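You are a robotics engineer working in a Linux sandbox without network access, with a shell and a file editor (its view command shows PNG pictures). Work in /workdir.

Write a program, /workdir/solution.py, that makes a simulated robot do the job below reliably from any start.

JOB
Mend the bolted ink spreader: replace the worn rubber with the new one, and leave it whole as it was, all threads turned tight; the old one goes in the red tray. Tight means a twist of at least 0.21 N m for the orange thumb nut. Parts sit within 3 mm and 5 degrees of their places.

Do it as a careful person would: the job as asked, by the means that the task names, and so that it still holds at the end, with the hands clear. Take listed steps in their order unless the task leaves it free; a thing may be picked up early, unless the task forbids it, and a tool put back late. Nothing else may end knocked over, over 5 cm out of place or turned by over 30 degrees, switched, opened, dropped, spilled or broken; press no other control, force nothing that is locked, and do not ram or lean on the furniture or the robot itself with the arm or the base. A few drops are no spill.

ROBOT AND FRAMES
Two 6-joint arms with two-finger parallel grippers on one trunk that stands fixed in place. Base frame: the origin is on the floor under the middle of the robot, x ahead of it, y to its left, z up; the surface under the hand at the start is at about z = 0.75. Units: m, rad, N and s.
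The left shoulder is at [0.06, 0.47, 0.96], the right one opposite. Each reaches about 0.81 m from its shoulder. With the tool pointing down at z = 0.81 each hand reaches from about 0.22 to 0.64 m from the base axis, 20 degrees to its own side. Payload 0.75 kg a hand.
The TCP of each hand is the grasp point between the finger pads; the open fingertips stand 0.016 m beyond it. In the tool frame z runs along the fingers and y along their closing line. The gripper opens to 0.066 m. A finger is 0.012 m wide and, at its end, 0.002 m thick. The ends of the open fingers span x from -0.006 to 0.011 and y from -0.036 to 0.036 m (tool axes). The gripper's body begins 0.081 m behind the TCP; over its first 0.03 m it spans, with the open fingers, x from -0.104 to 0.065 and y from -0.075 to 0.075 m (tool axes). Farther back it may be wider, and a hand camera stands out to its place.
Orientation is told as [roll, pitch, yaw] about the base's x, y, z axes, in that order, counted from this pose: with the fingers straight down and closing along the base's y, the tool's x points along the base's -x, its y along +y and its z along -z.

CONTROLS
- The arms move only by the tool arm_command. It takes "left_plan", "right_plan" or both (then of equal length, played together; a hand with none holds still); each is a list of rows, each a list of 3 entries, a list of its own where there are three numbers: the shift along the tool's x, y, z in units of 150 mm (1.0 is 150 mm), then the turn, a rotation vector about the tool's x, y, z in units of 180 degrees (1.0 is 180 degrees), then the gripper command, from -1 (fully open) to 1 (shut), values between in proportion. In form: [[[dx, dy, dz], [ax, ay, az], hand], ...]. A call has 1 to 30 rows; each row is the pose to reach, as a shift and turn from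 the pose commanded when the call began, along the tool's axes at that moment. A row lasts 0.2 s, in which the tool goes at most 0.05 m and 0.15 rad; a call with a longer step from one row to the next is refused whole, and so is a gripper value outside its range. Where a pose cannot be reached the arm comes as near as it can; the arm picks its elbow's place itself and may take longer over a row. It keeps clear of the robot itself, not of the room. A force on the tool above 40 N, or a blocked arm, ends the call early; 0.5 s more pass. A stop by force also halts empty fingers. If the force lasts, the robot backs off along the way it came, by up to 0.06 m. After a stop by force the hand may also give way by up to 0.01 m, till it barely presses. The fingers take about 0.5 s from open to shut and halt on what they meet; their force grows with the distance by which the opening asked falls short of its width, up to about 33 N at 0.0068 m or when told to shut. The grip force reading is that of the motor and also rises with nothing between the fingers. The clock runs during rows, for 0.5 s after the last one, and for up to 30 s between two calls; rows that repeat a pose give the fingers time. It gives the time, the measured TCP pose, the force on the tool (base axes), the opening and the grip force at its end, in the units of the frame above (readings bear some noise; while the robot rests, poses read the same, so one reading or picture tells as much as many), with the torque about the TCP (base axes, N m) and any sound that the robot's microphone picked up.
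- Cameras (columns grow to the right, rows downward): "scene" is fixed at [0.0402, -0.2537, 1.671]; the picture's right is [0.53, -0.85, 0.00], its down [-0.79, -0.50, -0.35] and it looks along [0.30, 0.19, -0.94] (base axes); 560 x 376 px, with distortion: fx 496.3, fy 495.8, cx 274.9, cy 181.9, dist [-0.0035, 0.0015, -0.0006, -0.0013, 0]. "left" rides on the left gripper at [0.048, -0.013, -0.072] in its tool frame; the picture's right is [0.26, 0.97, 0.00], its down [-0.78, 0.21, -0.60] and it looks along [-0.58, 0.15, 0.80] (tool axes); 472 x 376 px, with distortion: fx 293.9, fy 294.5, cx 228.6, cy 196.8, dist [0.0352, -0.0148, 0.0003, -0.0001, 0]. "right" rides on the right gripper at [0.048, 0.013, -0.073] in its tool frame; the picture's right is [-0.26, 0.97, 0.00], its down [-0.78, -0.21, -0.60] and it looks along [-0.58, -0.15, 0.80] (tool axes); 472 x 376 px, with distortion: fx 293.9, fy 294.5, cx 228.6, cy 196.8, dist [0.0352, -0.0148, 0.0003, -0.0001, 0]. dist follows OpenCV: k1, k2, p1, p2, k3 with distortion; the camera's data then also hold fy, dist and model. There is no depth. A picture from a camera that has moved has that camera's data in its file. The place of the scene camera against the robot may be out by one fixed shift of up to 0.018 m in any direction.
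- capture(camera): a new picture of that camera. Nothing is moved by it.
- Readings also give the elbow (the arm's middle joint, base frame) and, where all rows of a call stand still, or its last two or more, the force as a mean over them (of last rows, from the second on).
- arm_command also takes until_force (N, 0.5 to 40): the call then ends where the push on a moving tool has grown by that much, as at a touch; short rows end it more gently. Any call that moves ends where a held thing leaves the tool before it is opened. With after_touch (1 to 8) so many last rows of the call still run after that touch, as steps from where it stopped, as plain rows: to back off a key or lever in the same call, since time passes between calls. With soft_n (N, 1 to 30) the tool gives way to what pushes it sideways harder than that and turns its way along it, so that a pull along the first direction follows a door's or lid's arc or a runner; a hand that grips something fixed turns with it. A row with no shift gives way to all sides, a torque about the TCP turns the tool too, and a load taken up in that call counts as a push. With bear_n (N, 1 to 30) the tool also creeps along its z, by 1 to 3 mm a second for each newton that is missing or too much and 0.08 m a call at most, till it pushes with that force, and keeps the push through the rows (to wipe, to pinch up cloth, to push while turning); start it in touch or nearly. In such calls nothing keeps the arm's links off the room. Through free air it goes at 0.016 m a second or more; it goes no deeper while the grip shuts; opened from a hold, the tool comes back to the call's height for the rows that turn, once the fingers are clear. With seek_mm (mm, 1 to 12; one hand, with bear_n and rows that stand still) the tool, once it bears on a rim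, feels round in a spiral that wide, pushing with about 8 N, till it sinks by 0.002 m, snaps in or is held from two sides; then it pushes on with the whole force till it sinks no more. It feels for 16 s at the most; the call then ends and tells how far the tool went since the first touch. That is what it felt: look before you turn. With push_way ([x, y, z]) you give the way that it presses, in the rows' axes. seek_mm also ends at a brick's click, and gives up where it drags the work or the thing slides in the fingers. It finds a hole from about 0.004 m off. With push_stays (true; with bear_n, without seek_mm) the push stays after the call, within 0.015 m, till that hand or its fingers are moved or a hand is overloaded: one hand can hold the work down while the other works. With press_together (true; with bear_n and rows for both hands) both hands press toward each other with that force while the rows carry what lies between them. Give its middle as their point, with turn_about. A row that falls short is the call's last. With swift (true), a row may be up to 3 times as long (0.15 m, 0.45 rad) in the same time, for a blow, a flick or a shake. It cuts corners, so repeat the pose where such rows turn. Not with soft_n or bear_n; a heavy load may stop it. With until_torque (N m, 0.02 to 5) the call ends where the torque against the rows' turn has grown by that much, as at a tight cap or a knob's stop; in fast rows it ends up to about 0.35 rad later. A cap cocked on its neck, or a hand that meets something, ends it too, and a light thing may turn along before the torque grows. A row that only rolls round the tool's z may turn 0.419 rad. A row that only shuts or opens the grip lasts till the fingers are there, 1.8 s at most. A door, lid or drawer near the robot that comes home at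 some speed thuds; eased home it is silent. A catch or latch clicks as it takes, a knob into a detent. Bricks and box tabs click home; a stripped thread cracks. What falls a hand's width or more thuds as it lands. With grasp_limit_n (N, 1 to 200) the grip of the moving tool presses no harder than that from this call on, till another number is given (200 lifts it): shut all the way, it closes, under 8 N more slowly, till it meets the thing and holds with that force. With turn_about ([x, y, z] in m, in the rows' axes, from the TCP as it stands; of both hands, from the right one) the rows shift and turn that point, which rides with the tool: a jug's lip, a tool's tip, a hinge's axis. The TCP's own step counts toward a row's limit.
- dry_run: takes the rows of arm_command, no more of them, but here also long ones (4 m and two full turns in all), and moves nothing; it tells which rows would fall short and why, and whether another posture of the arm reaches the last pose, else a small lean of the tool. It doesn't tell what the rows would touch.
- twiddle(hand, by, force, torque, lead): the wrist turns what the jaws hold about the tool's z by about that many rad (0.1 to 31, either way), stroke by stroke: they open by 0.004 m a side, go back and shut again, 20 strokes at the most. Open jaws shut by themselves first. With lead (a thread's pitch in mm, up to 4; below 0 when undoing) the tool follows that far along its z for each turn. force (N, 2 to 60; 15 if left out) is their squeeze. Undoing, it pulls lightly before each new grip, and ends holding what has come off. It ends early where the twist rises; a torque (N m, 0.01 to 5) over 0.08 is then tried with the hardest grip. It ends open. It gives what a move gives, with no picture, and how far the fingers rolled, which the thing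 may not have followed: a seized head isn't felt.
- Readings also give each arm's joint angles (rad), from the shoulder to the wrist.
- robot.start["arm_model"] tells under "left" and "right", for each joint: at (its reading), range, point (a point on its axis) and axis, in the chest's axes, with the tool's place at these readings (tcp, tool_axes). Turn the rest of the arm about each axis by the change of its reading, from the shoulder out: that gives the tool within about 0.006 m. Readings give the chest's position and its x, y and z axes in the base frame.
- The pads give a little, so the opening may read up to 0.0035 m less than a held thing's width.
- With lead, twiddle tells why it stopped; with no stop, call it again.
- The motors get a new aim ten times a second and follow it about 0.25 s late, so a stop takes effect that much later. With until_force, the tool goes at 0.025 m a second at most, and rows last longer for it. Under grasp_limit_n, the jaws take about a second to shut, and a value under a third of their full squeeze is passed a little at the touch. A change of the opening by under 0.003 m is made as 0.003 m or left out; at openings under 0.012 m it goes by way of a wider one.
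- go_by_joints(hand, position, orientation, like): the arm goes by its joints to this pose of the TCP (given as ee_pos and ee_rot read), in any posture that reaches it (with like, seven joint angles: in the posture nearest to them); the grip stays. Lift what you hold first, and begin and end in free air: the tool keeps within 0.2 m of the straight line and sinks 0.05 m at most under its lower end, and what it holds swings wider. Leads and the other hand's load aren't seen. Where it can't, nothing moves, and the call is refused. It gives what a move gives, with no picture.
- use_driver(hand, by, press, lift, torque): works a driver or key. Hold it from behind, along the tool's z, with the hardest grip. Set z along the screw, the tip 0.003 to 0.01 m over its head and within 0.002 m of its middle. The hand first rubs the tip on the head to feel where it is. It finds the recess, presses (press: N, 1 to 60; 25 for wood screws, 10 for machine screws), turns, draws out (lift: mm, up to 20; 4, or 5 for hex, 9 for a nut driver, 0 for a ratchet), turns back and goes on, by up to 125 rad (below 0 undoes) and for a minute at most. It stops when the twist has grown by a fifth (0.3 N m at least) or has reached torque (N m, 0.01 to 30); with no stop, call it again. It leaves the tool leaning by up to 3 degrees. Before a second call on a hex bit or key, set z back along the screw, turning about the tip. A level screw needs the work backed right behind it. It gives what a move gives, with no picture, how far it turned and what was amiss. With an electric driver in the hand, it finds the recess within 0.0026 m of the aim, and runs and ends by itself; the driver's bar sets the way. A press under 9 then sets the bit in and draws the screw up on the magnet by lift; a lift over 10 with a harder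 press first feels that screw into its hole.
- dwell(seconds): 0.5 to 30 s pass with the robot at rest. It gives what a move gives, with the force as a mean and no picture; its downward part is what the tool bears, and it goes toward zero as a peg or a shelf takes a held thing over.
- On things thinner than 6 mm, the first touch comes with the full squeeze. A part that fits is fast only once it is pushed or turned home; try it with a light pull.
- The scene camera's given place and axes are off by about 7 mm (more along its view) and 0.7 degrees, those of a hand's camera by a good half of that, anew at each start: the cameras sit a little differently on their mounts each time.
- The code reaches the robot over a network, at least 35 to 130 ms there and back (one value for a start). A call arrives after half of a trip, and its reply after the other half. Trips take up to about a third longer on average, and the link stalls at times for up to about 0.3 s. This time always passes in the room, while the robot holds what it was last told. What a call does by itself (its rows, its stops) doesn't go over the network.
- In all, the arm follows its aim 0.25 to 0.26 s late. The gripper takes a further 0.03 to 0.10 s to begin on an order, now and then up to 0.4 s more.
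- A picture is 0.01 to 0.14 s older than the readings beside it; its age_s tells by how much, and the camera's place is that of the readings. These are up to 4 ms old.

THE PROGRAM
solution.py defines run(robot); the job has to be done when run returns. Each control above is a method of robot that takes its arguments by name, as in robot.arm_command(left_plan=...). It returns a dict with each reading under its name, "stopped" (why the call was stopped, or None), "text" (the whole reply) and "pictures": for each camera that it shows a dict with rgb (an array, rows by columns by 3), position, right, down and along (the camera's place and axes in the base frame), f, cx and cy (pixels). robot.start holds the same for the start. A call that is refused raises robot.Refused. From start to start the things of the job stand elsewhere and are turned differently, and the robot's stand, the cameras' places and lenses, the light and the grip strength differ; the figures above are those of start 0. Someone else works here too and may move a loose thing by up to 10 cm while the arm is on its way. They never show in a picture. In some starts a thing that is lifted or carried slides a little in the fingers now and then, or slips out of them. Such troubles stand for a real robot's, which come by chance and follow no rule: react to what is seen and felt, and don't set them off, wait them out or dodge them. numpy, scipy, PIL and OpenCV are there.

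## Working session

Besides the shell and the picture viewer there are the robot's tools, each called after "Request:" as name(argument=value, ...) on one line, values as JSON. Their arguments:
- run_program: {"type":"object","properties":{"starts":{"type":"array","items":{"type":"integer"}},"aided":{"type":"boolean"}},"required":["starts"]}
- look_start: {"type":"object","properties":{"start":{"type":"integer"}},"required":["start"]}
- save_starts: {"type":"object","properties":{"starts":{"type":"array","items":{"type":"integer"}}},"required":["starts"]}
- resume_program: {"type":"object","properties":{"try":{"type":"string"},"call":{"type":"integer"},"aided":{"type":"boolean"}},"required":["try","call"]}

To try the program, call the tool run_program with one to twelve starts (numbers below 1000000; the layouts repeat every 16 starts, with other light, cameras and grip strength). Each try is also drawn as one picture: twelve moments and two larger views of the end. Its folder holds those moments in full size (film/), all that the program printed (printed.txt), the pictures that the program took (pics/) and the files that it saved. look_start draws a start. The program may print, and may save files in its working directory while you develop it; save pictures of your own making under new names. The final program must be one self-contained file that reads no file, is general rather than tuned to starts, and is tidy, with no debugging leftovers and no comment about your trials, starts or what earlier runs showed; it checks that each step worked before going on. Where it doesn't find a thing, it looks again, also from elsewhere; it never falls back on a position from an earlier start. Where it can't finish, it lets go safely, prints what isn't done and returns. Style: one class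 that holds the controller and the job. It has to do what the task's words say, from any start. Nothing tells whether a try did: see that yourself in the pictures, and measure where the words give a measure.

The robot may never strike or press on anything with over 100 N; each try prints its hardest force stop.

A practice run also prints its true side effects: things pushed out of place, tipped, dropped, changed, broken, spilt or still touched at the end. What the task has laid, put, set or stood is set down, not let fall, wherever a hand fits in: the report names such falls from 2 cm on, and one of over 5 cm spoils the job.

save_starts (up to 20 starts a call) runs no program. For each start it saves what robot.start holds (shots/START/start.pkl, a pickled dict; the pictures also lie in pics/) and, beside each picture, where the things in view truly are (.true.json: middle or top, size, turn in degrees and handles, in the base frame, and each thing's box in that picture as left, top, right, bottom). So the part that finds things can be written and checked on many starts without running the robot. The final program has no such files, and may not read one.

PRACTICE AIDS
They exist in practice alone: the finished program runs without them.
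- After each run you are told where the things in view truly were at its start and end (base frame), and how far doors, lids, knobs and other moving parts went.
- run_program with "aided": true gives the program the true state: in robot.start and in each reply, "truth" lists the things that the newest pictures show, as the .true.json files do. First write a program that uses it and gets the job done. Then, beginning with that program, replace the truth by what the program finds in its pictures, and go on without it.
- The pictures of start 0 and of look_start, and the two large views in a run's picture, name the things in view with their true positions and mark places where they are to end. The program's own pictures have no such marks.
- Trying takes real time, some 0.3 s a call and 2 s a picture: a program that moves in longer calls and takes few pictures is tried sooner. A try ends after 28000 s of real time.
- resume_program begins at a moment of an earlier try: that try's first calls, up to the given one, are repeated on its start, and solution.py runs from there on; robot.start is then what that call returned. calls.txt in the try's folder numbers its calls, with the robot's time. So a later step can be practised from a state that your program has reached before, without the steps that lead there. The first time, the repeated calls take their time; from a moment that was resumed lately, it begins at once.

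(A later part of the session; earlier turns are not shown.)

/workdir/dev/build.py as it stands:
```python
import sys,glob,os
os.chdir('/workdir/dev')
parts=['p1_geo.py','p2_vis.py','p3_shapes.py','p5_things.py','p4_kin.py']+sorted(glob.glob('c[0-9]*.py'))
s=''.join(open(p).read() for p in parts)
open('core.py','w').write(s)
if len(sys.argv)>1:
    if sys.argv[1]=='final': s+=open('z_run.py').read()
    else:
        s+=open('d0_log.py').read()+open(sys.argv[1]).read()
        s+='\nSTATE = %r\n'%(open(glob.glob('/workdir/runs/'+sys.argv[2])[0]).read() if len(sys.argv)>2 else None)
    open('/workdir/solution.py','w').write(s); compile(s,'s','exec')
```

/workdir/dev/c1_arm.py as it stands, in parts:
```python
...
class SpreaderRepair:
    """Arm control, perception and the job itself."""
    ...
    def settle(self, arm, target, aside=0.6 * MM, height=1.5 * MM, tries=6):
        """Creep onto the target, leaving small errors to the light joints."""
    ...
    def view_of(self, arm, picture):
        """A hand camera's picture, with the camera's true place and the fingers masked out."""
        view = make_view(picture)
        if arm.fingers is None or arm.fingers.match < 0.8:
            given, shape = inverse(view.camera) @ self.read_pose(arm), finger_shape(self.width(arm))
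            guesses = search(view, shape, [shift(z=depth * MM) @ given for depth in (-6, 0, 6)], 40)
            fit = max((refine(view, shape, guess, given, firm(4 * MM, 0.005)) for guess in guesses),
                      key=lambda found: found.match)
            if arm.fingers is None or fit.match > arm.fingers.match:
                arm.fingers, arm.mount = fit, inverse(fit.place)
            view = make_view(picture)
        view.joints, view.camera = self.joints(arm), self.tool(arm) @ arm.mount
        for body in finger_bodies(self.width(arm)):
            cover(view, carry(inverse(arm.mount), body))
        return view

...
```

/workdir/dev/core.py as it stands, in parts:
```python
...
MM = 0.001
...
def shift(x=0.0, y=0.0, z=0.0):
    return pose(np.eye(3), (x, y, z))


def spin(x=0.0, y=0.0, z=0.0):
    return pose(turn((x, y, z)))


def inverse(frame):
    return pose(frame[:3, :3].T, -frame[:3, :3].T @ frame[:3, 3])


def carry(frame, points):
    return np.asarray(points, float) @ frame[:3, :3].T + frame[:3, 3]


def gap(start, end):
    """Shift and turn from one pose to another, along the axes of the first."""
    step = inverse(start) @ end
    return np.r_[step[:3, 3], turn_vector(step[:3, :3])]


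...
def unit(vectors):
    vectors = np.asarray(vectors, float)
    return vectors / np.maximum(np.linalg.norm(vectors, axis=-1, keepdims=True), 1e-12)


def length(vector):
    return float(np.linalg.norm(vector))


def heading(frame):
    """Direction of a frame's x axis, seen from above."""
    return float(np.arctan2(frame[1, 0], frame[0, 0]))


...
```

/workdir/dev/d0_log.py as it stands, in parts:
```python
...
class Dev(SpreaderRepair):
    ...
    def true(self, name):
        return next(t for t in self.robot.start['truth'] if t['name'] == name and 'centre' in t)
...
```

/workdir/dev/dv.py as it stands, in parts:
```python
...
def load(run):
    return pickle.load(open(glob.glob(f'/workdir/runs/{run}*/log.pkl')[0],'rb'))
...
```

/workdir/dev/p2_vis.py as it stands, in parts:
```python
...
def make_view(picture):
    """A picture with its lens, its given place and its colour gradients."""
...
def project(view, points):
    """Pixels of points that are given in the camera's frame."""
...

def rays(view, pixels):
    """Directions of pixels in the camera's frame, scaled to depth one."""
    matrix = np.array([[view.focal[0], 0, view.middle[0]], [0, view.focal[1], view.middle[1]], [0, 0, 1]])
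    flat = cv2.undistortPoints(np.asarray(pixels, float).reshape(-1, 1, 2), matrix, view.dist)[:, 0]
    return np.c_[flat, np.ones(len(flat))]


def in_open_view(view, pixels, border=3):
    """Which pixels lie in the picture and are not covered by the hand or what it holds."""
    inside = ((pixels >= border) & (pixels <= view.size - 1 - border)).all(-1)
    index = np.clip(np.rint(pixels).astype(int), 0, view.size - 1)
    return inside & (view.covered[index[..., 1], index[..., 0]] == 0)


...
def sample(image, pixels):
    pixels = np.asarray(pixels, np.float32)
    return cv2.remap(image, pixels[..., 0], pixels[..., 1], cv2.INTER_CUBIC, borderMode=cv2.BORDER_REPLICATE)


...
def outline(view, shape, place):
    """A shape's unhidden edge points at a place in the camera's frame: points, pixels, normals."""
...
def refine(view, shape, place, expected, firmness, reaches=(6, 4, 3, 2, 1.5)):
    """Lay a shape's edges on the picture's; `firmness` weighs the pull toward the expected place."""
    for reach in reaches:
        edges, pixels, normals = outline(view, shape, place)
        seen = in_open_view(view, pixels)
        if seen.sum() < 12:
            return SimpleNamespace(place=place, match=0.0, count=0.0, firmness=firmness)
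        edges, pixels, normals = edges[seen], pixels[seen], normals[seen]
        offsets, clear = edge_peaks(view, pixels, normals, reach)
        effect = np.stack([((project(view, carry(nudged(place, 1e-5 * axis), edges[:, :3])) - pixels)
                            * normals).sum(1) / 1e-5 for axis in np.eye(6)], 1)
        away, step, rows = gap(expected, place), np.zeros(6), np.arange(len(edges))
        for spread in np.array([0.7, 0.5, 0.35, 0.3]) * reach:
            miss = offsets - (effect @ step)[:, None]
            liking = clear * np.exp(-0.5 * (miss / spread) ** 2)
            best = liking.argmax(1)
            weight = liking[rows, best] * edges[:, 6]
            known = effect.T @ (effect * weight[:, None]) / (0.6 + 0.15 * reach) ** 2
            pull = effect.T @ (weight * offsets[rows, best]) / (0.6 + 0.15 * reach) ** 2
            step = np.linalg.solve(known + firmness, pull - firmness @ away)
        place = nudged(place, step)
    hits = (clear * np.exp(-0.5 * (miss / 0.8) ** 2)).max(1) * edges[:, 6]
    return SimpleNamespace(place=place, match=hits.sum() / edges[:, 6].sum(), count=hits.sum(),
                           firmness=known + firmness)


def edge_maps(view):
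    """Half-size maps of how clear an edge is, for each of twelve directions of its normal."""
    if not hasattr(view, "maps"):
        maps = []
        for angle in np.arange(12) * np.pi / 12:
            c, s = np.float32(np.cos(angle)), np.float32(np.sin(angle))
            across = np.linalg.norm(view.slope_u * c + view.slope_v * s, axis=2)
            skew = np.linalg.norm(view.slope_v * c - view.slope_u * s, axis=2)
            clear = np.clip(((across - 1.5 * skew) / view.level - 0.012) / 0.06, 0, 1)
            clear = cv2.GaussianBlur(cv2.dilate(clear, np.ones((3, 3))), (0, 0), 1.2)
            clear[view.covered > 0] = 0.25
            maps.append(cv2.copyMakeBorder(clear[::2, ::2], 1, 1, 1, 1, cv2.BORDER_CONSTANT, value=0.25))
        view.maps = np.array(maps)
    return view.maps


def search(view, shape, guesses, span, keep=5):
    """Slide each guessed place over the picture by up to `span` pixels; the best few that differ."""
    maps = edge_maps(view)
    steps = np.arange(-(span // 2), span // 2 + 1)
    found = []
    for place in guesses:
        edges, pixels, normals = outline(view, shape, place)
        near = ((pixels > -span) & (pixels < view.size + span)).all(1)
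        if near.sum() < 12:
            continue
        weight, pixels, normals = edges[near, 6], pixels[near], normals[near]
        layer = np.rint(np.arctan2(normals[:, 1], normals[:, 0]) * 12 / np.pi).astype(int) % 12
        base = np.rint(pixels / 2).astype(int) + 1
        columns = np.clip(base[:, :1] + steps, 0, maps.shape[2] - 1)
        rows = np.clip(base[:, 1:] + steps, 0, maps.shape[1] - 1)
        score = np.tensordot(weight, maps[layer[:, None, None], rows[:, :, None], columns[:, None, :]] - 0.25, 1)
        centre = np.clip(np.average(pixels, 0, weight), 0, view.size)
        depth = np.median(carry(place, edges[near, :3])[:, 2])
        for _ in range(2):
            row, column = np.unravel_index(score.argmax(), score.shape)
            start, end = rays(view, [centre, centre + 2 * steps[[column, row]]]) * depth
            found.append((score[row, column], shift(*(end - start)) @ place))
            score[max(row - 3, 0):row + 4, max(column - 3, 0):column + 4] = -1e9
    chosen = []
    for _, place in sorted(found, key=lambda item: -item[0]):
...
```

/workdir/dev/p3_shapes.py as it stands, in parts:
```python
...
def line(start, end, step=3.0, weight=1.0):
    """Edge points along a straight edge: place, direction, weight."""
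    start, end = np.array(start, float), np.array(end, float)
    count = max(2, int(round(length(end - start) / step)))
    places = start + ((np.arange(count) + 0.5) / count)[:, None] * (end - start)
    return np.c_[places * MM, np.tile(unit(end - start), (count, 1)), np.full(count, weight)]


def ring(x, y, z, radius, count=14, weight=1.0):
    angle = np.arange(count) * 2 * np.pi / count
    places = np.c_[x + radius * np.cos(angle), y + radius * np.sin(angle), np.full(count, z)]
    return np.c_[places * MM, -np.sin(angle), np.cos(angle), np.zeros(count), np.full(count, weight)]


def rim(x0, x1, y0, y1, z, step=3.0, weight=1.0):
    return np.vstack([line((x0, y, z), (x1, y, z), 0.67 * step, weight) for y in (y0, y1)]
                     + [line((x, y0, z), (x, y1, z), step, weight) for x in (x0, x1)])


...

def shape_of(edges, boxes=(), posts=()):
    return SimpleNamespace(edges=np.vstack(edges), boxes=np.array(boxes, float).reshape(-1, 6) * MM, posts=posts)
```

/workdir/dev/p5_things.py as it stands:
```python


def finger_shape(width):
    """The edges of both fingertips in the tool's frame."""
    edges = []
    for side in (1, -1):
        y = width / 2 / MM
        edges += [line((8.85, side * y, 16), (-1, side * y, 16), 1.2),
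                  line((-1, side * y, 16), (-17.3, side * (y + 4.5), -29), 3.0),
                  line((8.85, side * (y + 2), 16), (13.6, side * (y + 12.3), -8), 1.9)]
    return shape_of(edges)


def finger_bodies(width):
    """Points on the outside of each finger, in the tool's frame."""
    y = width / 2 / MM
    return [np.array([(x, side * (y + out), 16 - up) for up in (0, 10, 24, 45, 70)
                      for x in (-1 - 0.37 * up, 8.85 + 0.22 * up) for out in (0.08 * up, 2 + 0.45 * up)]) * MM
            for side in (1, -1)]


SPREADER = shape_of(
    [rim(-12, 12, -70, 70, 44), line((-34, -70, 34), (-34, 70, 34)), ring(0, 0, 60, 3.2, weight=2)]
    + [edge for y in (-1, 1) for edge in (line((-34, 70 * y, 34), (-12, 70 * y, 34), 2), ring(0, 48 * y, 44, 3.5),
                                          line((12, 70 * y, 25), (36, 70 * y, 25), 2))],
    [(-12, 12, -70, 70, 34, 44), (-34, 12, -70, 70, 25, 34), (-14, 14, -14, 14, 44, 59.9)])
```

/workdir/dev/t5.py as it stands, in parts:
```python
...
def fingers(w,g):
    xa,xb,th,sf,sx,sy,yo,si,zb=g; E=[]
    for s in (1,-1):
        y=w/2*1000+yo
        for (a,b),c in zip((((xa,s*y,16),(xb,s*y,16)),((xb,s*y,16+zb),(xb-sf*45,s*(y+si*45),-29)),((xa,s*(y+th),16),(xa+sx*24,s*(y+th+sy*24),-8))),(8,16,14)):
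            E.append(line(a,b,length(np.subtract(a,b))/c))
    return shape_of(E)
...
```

View /workdir/v/a.png

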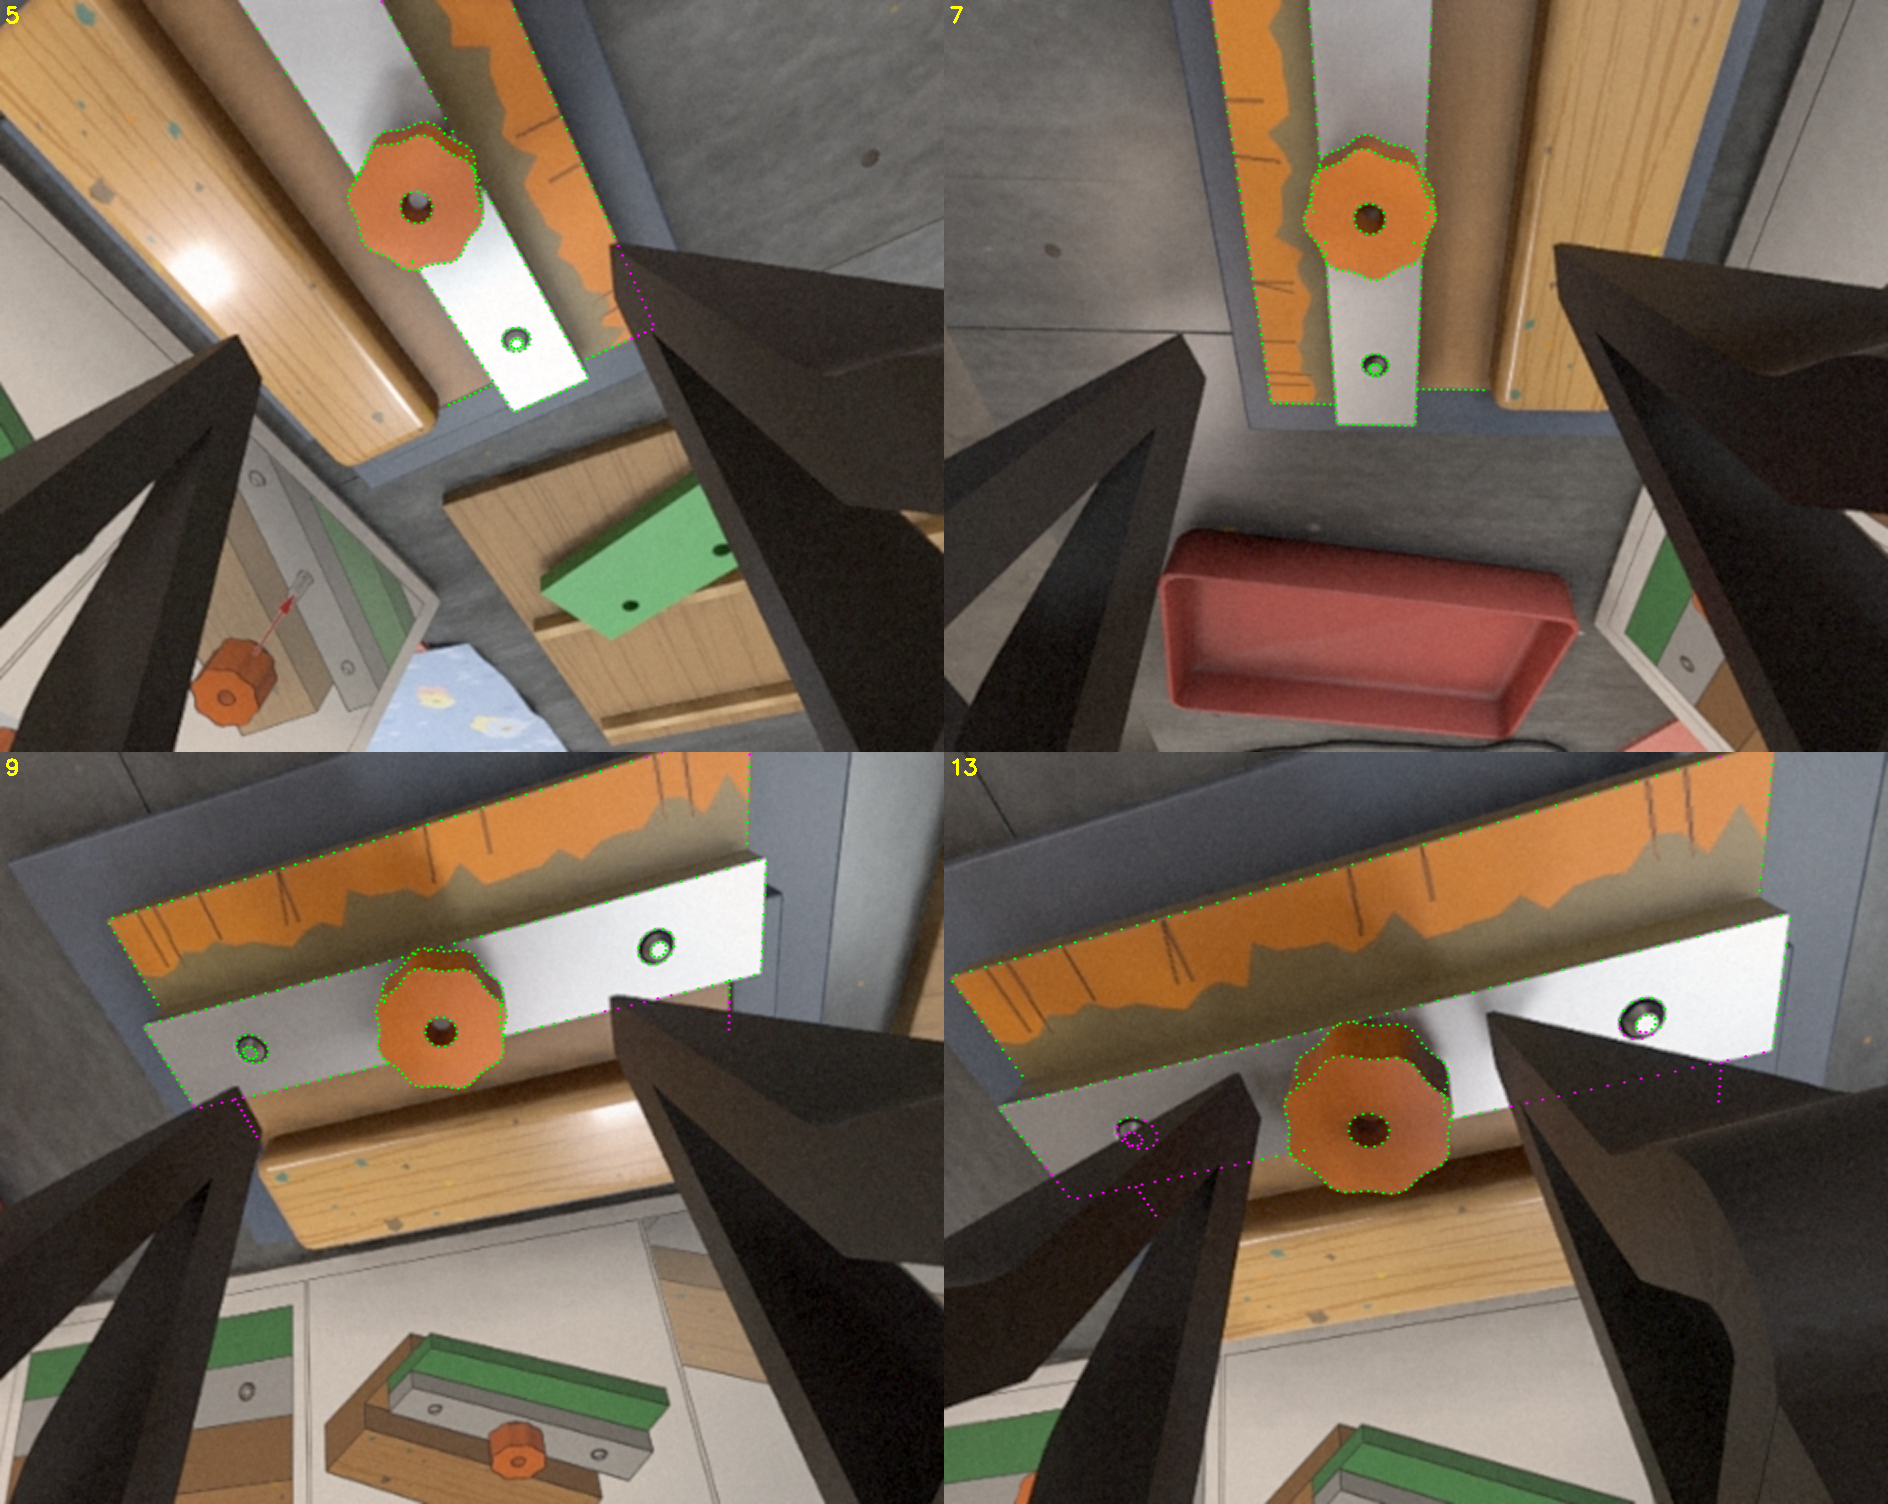

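```bash
cd /workdir/dev
python3 - <<'E'
s=open('p2_vis.py').read()
a=s.index('def edge_maps(view):')
s=s[:a]+'''def edge_maps(view):
    """Half-size maps of how clear an edge is, for each of twelve directions of its normal."""
    maps = []
    for angle in np.arange(12) * np.pi / 12:
        c, s = np.float32(np.cos(angle)), np.float32(np.sin(angle))
        across = np.linalg.norm(view.slope_u * c + view.slope_v * s, axis=2)
        skew = np.linalg.norm(view.slope_v * c - view.slope_u * s, axis=2)
        clear = np.clip(((across - 1.5 * skew) / view.level - 0.012) / 0.06, 0, 1)
        maps.append(cv2.GaussianBlur(cv2.dilate(clear, np.ones((3, 3))), (0, 0), 1.2) - 0.25)
    return maps


def tinted(rgb, tint):
    """Which pixels have a tint: hue and its leeway in degrees, least and most saturation."""
    hsv = cv2.cvtColor(np.clip(rgb, 0, 255) / np.float32(255), cv2.COLOR_RGB2HSV)
    hue, leeway, least, most = tint
    return (np.abs((hsv[..., 0] - hue + 180) % 360 - 180) <= leeway) & (hsv[..., 1] >= least) & (hsv[..., 1] <= most)


def search(view, shape, guesses, span, keep):
    """Slide each guessed place over the picture by up to `span` pixels; the best few that differ."""
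    half = int(span) // 2 + 1
    maps = np.array(edge_maps(view) + [tinted(view.smooth, shape.tint) - np.float32(0.5)]) * (view.covered == 0)
    maps = np.pad(maps[:, ::2, ::2], ((0, 0), (2 * half, 2 * half), (2 * half, 2 * half)))
    found = []
    for place in guesses:
        edges, pixels, normals = outline(view, shape, place)
        layers = np.rint(np.arctan2(normals[:, 1], normals[:, 0]) * 12 / np.pi).astype(int) % 12
        layers = np.r_[layers, np.full(len(shape.spots), 12)]
        weights = np.r_[edges[:, 6], np.full(len(shape.spots), 2.0)].astype(np.float32)
        corners = np.rint(np.vstack([pixels, project(view, carry(place, shape.spots))]) / 2).astype(int) + half
        near = ((corners >= 0) & (corners < np.array(maps.shape[:0:-1]) - 2 * half)).all(1)
        score = np.zeros((2 * half + 1, 2 * half + 1), np.float32)
        for weight, layer, (column, row) in zip(weights[near], layers[near], corners[near]):
            score += weight * maps[layer, row:row + 2 * half + 1, column:column + 2 * half + 1]
        depth = np.median(carry(place, edges[:, :3])[:, 2])
        for _ in range(2):
            row, column = np.unravel_index(score.argmax(), score.shape)
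            slide = 2 * (np.array([column, row]) - half) / view.focal * depth
            found.append((score[row, column], shift(*slide) @ place))
            score[max(row - 3, 0):row + 4, max(column - 3, 0):column + 4] = -1e9
    chosen = []
    for _, place in sorted(found, key=lambda item: -item[0]):
        if all(length(gap(place, other) / ([4 * MM] * 3 + [0.1] * 3)) > 1 for other in chosen):
            chosen.append(place)
        if len(chosen) == keep:
            break
    return chosen


def firm(place, angle):
    """Firmness of a belief that holds to about this distance and angle."""
    return np.diag(1.0 / np.r_[np.broadcast_to(place, 3), np.broadcast_to(angle, 3)] ** 2)


def square_on(view, frame, reach, cell):
    """The picture redrawn square-on to a frame's xy plane, around its origin."""
    count = int(reach / cell)
    x, y = np.meshgrid(np.arange(-count, count + 1), np.arange(count, -count - 1, -1))
    points = carry(inverse(view.camera) @ frame, np.stack([x, y, 0 * x], -1) * cell)
    pixels = project(view, points)
    eye = carry(inverse(frame), view.camera[:3, 3]) / cell
    flat = make_view(dict(rgb=sample(view.smooth, pixels), position=view.camera[:3, 3], f=max(eye[2], 1.0),
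                          right=frame[:3, 0], down=-frame[:3, 1], along=-frame[:3, 2],
                          cx=count - eye[0], cy=count - eye[1]))
    flat.covered = (~in_open_view(view, pixels) | (points[..., 2] < 0.02)).astype(np.uint8)
    return flat


def likely_places(view, shape, frame, doubt, keep):
    """A square-on view, and the likeliest places in it of a shape within `doubt` of a frame."""
    def range_of(limit, step):
        return np.arange(-round(limit / step), round(limit / step) + 1) * step

    radius = np.linalg.norm(shape.edges[:, :2], axis=1).max()
    cell = np.clip(radius / 75, 0.6 * MM, 1.5 * MM)
    flat = square_on(view, frame @ shift(z=shape.top), max(doubt[:2]) + radius + 0.01, cell)
    place, distance = inverse(flat.camera) @ frame, length(view.camera[:3, 3] - frame[:3, 3])
    guesses = [place @ shift(z=rise) @ spin(z=yaw) @ spin(x=pitch)
               for rise in range_of(doubt[2], 4 * cell * distance / radius)
               for yaw in range_of(min(doubt[5], shape.period / 2), min(6 * cell / radius, 0.13))
               for pitch in range_of(doubt[3], 15 * cell / radius)]
    return flat, search(flat, shape, guesses, max(doubt[:2]) / cell, keep)


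def best_of(fits):
    return max((fit for fit in fits if fit), key=lambda fit: fit.count * fit.match, default=None)


def fit_near(view, shape, frame, doubt):
    """The shape's pose within `doubt` (shifts and turns along its axes) of a frame; None if it is not there."""
    flat, places = likely_places(view, shape, frame, doubt, 5)
    firmness, fits = firm(doubt[:3] / 2, doubt[3:] / 2), []
    for place in places:
        place = refine(flat, shape, place, inverse(flat.camera) @ frame, firmness, (6, 4, 3)).place
        fit = refine(view, shape, inverse(view.camera) @ flat.camera @ place, inverse(view.camera) @ frame, firmness)
        spots = project(view, carry(fit.place, shape.spots))
        spots = spots[in_open_view(view, spots)]
        fit.frame, fit.joints = view.camera @ fit.place, view.joints
        fit.tint = tinted(sample(view.smooth, spots[None]), shape.tint).mean() if len(spots) else 0.0
        if (fit.match > 0.68 and fit.tint > 0.5 and fit.count > 0.3 * fit.total
                and np.all(np.abs(gap(frame, fit.frame)) < 2 * doubt)):
            fits.append(fit)
    return best_of(fits)


def fit_wide(view, shape, frame, doubt):
    """As fit_near, for a shape anywhere within 17 cm of a level frame and turned any way."""
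    flat, places = likely_places(view, shape, frame, np.array([0.17, 0.17, 0, 0, 0, np.pi]), 6)
    return best_of(fit_near(view, shape, flat.camera @ place, doubt) for place in places)
'''
s=s.replace('''        edges, pixels, normals = outline(view, shape, place)
        seen = in_open_view(view, pixels)
        if seen.sum() < 12:
            return SimpleNamespace(place=place, match=0.0, count=0.0, firmness=firmness)
''','''        edges, pixels, normals = outline(view, shape, place)
        seen, total = in_open_view(view, pixels), edges[:, 6].sum()
        if seen.sum() < 12:
            return SimpleNamespace(place=place, match=0.0, count=0.0, total=total, firmness=firmness)
''')
s=s.replace('''count=hits.sum(),
                           firmness=known''','''count=hits.sum(), total=total,
                           firmness=known''')
a=s.index('def rays('); b=s.index('def in_open_view')
s=s[:a]+s[b:]
open('p2_vis.py','w').write(s)
s=open('p3_shapes.py').read()
a=s.index('def ring('); b=s.index('def rim(')
s=s[:a]+'''def ring(x, y, z, radius, count=14, weight=1.0, lobe=0.0):
    """Edge points round a circle, which may bear eight lobes."""
    angle = np.arange(count)[:, None] * 2 * np.pi / count + [0, 1e-3]
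    reach = radius + lobe * np.cos(8 * angle)
    places = np.stack([x + reach * np.cos(angle), y + reach * np.sin(angle), np.full(angle.shape, z)], -1)
    return np.c_[places[:, 0] * MM, unit(places[:, 1] - places[:, 0]), np.full(count, weight)]


'''+s[b:]
a=s.index('def shape_of')
s=s[:a]+'''def patch(xs, ys, z):
    """A grid of points on a level face."""
    return np.array([(x, y, z) for x in xs for y in ys], float)


def shape_of(edges, boxes=(), posts=(), spots=(), tint=(0, 180, 0, 1), top=0, period=2 * np.pi):
    """What a thing looks like: edges, boxes that hide them, posts, and spots of one tint on its top."""
    return SimpleNamespace(edges=np.vstack(edges), boxes=np.array(boxes, float).reshape(-1, 6) * MM, posts=posts,
                           spots=np.array(spots, float).reshape(-1, 3) * MM, tint=tint, top=top * MM, period=period)
'''
open('p3_shapes.py','w').write(s)
s=open('p5_things.py').read()
a=s.index('SPREADER =')
s=s[:a]+'''GREEN, OCHRE, ORANGE, RED = (125, 45, 0.18, 1), (36, 26, 0.18, 1), (20, 16, 0.33, 1), (0, 18, 0.25, 1)
STEEL = (0, 180, 0, 0.35)
PINS = (-48, 48)
STUD_TOP = 54.5 * MM


def slab_shape(width, height, holes_at, tint, period):
    """The bar or a rubber: 140 mm along y, with three holes."""
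    half = width / 2
    return shape_of([rim(-half, half, -70, 70, height)]
                    + [ring(holes_at, y, height, 3.75, weight=2) for y in (0,) + PINS],
                    [(-half, half, -70, 70, 0, height)],
                    spots=patch(np.linspace(4 - half, half - 4, 4), (-62, -36, -24, -12, 12, 24, 36, 62), height),
                    tint=tint, top=height, period=period)


def nut_shape():
    return shape_of([ring(0, 0, z, 13.45, 48, lobe=0.6) for z in (4, 16)] + [ring(0, 0, 16, 3.3, weight=2)],
                    [(-x, x, -y, y, 0, 15.9) for x, y in ((12.2, 4), (4, 12.2), (9.4, 9.4))],
                    spots=patch((-8, -5, 5, 8), (-7, -2, 2, 7), 16), tint=ORANGE, top=16, period=np.pi / 4)


def tray_shape():
    return shape_of([line((x, -83, 28), (x, 83, 28), 4) for x in (-60, 60)]
                    + [line((-48, y, 28), (48, y, 28), 4) for y in (-95, 95)],
                    spots=patch(np.linspace(-52, 52, 6), np.linspace(-87, 87, 9), 28), tint=RED, top=28, period=np.pi)


def spreader_shape(layers):
    """The handle with this many of rubber, bar and nut on it; the origin is on the table under the stud."""
    top = (25, 34, 44, 44)[layers]
    edges = [line((-14 if layers == 0 else 12, y, 25), (35, y, 25), 2) for y in (-70, 70)]
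    edges += [ring(0, y, 46.3, 1.6, 10) for y in PINS]
    edges += [ring(0, 0, 54.4, 1.9, 10) if layers < 3 else ring(0, 0, 60, 3.3, weight=2)]
    edges += [rim(-34, 12, -70, 70, 34) if layers == 1 else line((-34, -70, 34), (-34, 70, 34)) if layers
              else line((-13.8, -70, 25), (-13.8, 70, 25))]
    if layers > 1:
        edges += [rim(-12, 12, -70, 70, 44)] + [ring(0, y, 44, 3.8) for y in PINS]
        edges += [line((-34, y, 34), (-12, y, 34), 2) for y in (-70, 70)]
    boxes = [(37, 75, -69, 69, 25, 40), (-34, 12, -70, 70, 25, 34), (-12, 12, -70, 70, 34, 44),
             (-14, 14, -14, 14, 44, 59.9)]
    posts = [(0, y, 2.95, top + 1, 43) for y in PINS if layers < 2] + [(0, 0, 2.95, top + 1, 52)] * (layers < 3)
    return shape_of(edges, boxes[:layers + 1], posts, patch((44, 52, 60, 68), np.linspace(-60, 60, 8), 41), OCHRE, top)
'''
open('p5_things.py','w').write(s)
s=open('c1_arm.py').read()
s=s.replace("for depth in (-6, 0, 6)], 40)","for depth in (-6, 0, 6)], 40, 5)").replace("            view = make_view(picture)\n        view.joints","        view.joints")
open('c1_arm.py','w').write(s)
E
python3 build.py; cat > t12.py <<'E'
from dv import *
import time,json
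class R: pass
SH=dict(spreader=(spreader_shape(3),'clamp bar',-39),new=(slab_shape(46,9,11,GREEN,2*np.pi),'new rubber',-4.5),tray=(tray_shape(),'red tray',-14))
for st in range(int(sys.argv[1]),int(sys.argv[2])):
    r=R(); r.start=pickle.load(open(f'../shots/{st}/start.pkl','rb')); x=SpreaderRepair(r)
    T={}
    for f in glob.glob(f'../shots/{st}/pics/*.true.json'):
        for t in json.load(open(f))['things']:
            if 'centre' in t: T[t['name']]=t
    for h in ('left','right'):
        a=x.arms[h]; v=x.view_of(a,r.start['pictures'][h]); o=[st,h[0],'%.2f'%a.fingers.match]
        for k,(S,name,dz) in SH.items():
            c=np.array(T[name]['centre'])+(0,0,dz*MM); u=project(v,carry(inverse(v.camera),c)); vis=in_open_view(v,u)
            t=time.time(); C=shift(*(c[:2]+np.random.uniform(-.1,.1,2)),.75 if k!='new' else .762)
            f=fit_wide(v,S,C,np.array([.012,.012,.02,.2 if k=='new' else .08,.1,.1]))
            o+=['|',k,int(vis),'%.1fs'%(time.time()-t)]+(['%.2f %.2f'%(f.match,f.count/f.total),((f.frame[:3,3]-c)*1000).round().astype(int),int(np.degrees(heading(f.frame))-90-T[name]['yaw']+180)%360-180] if f else ['-'])
        print(*o,flush=True)
E
(python3 t12.py 0 8 > /tmp/a.txt & python3 t12.py 8 16 > /tmp/b.txt; wait); cat /tmp/a.txt /tmp/b.txt
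```

```text
0 l 0.96 | spreader 1 0.9s - | new 1 0.6s - | tray 0 0.4s -
0 r 0.95 | spreader 0 0.8s - | new 0 0.5s - | tray 1 0.5s -
1 l 0.98 | spreader 1 0.8s - | new 1 0.7s - | tray 0 0.4s -
1 r 0.95 | spreader 0 1.0s - | new 0 0.6s - | tray 1 0.4s -
2 l 0.96 | spreader 0 0.6s - | new 0 0.7s - | tray 0 0.3s -
2 r 0.95 | spreader 1 0.8s 0.88 0.73 [ 7 12  3] 1 | new 0 0.5s - | tray 1 0.4s -
3 l 0.96 | spreader 0 0.7s - | new 0 0.5s - | tray 0 0.4s -
3 r 0.98 | spreader 1 1.0s - | new 0 0.5s - | tray 1 0.4s -
4 l 0.94 | spreader 1 0.6s - | new 1 0.6s - | tray 0 0.5s -
4 r 0.95 | spreader 1 1.0s - | new 0 0.5s - | tray 1 0.5s -
5 l 0.98 | spreader 1 0.8s - | new 1 0.8s - | tray 0 0.4s -
5 r 0.95 | spreader 1 0.9s - | new 0 0.6s - | tray 1 0.4s -
6 l 0.95 | spreader 0 0.8s - | new 1 0.7s - | tray 0 0.5s -
6 r 0.96 | spreader 1 0.8s - | new 0 0.6s - | tray 1 0.5s -
7 l 0.94 | spreader 1 0.6s - | new 1 0.8s - | tray 0 0.3s -
7 r 0.92 | spreader 0 0.9s - | new 0 0.6s - | tray 1 0.5s -
8 l 0.98 | spreader 1 0.8s - | new 0 0.8s - | tray 0 0.3s -
8 r 0.93 | spreader 1 0.9s - | new 0 0.6s - | tray 1 0.5s -
9 l 0.94 | spreader 0 0.7s - | new 1 0.7s - | tray 0 0.4s -
9 r 0.87 | spreader 0 0.9s - | new 0 0.6s - | tray 0 0.5s -
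10 l 0.95 | spreader 1 0.6s - | new 0 0.5s - | tray 0 0.3s -
10 r 0.95 | spreader 1 0.6s - | new 0 0.6s - | tray 1 0.4s -
11 l 0.94 | spreader 0 0.7s - | new 1 0.9s - | tray 0 0.4s -
11 r 0.97 | spreader 0 1.0s - | new 0 0.9s - | tray 1 0.4s -
12 l 0.97 | spreader 1 0.6s - | new 1 0.7s - | tray 0 0.4s -
12 r 0.97 | spreader 0 1.0s - | new 0 0.5s - | tray 1 0.4s -
13 l 0.96 | spreader 1 0.7s - | new 1 0.8s - | tray 0 0.3s -
13 r 0.73 | spreader 0 0.8s - | new 0 0.5s - | tray 1 0.5s -
14 l 0.98 | spreader 0 0.6s - | new 0 0.5s - | tray 0 0.3s -
14 r 0.98 | spreader 0 0.9s - | new 0 0.5s - | tray 0 0.6s -
15 l 0.94 | spreader 1 0.8s - | new 1 0.9s - | tray 0 0.5s -
15 r 0.92 | spreader 1 0.4s - | new 0 0.7s - | tray 1 0.5s -
```

```bash
cd /workdir; ls; ls dev; wc -l dev/*.py
```

```text
dev
pics
runs
shots
solution.py
start0
truth.txt
v
ba.py
base.py
build.py
c1_arm.py
core.py
d0_log.py
dv.py
e1.py
e2.py
e3.py
e4.py
e5.py
e6.py
e7.py
e8.py
e9.py
fit0.py
fits3.pkl
kin.py
mounts3.pkl
p1_geo.py
p2_vis.py
p3_shapes.py
p4_kin.py
p5_things.py
plot.py
t1.py
t10.py
t11.py
t12.py
t2.py
t3.py
t4.py
t5.py
t6.py
t6b.py
t7.py
t8.py
t9.py
tools.py
    25 dev/ba.py
    43 dev/base.py
    11 dev/build.py
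   128 dev/c1_arm.py
   610 dev/core.py
    43 dev/d0_log.py
    28 dev/dv.py
    14 dev/e1.py
    18 dev/e2.py
    19 dev/e3.py
    15 dev/e4.py
    15 dev/e5.py
    34 dev/e6.py
    12 dev/e7.py
    27 dev/e8.py
    37 dev/e9.py
    54 dev/fit0.py
    23 dev/kin.py
    68 dev/p1_geo.py
   228 dev/p2_vis.py
    41 dev/p3_shapes.py
    81 dev/p4_kin.py
    64 dev/p5_things.py
    11 dev/plot.py
    10 dev/t1.py
    36 dev/t10.py
    14 dev/t11.py
    18 dev/t12.py
    13 dev/t2.py
    20 dev/t3.py
    34 dev/t4.py
    42 dev/t5.py
    14 dev/t6.py
    14 dev/t6b.py
    11 dev/t7.py
    24 dev/t8.py
    10 dev/t9.py
    31 dev/tools.py
  1940 total
```

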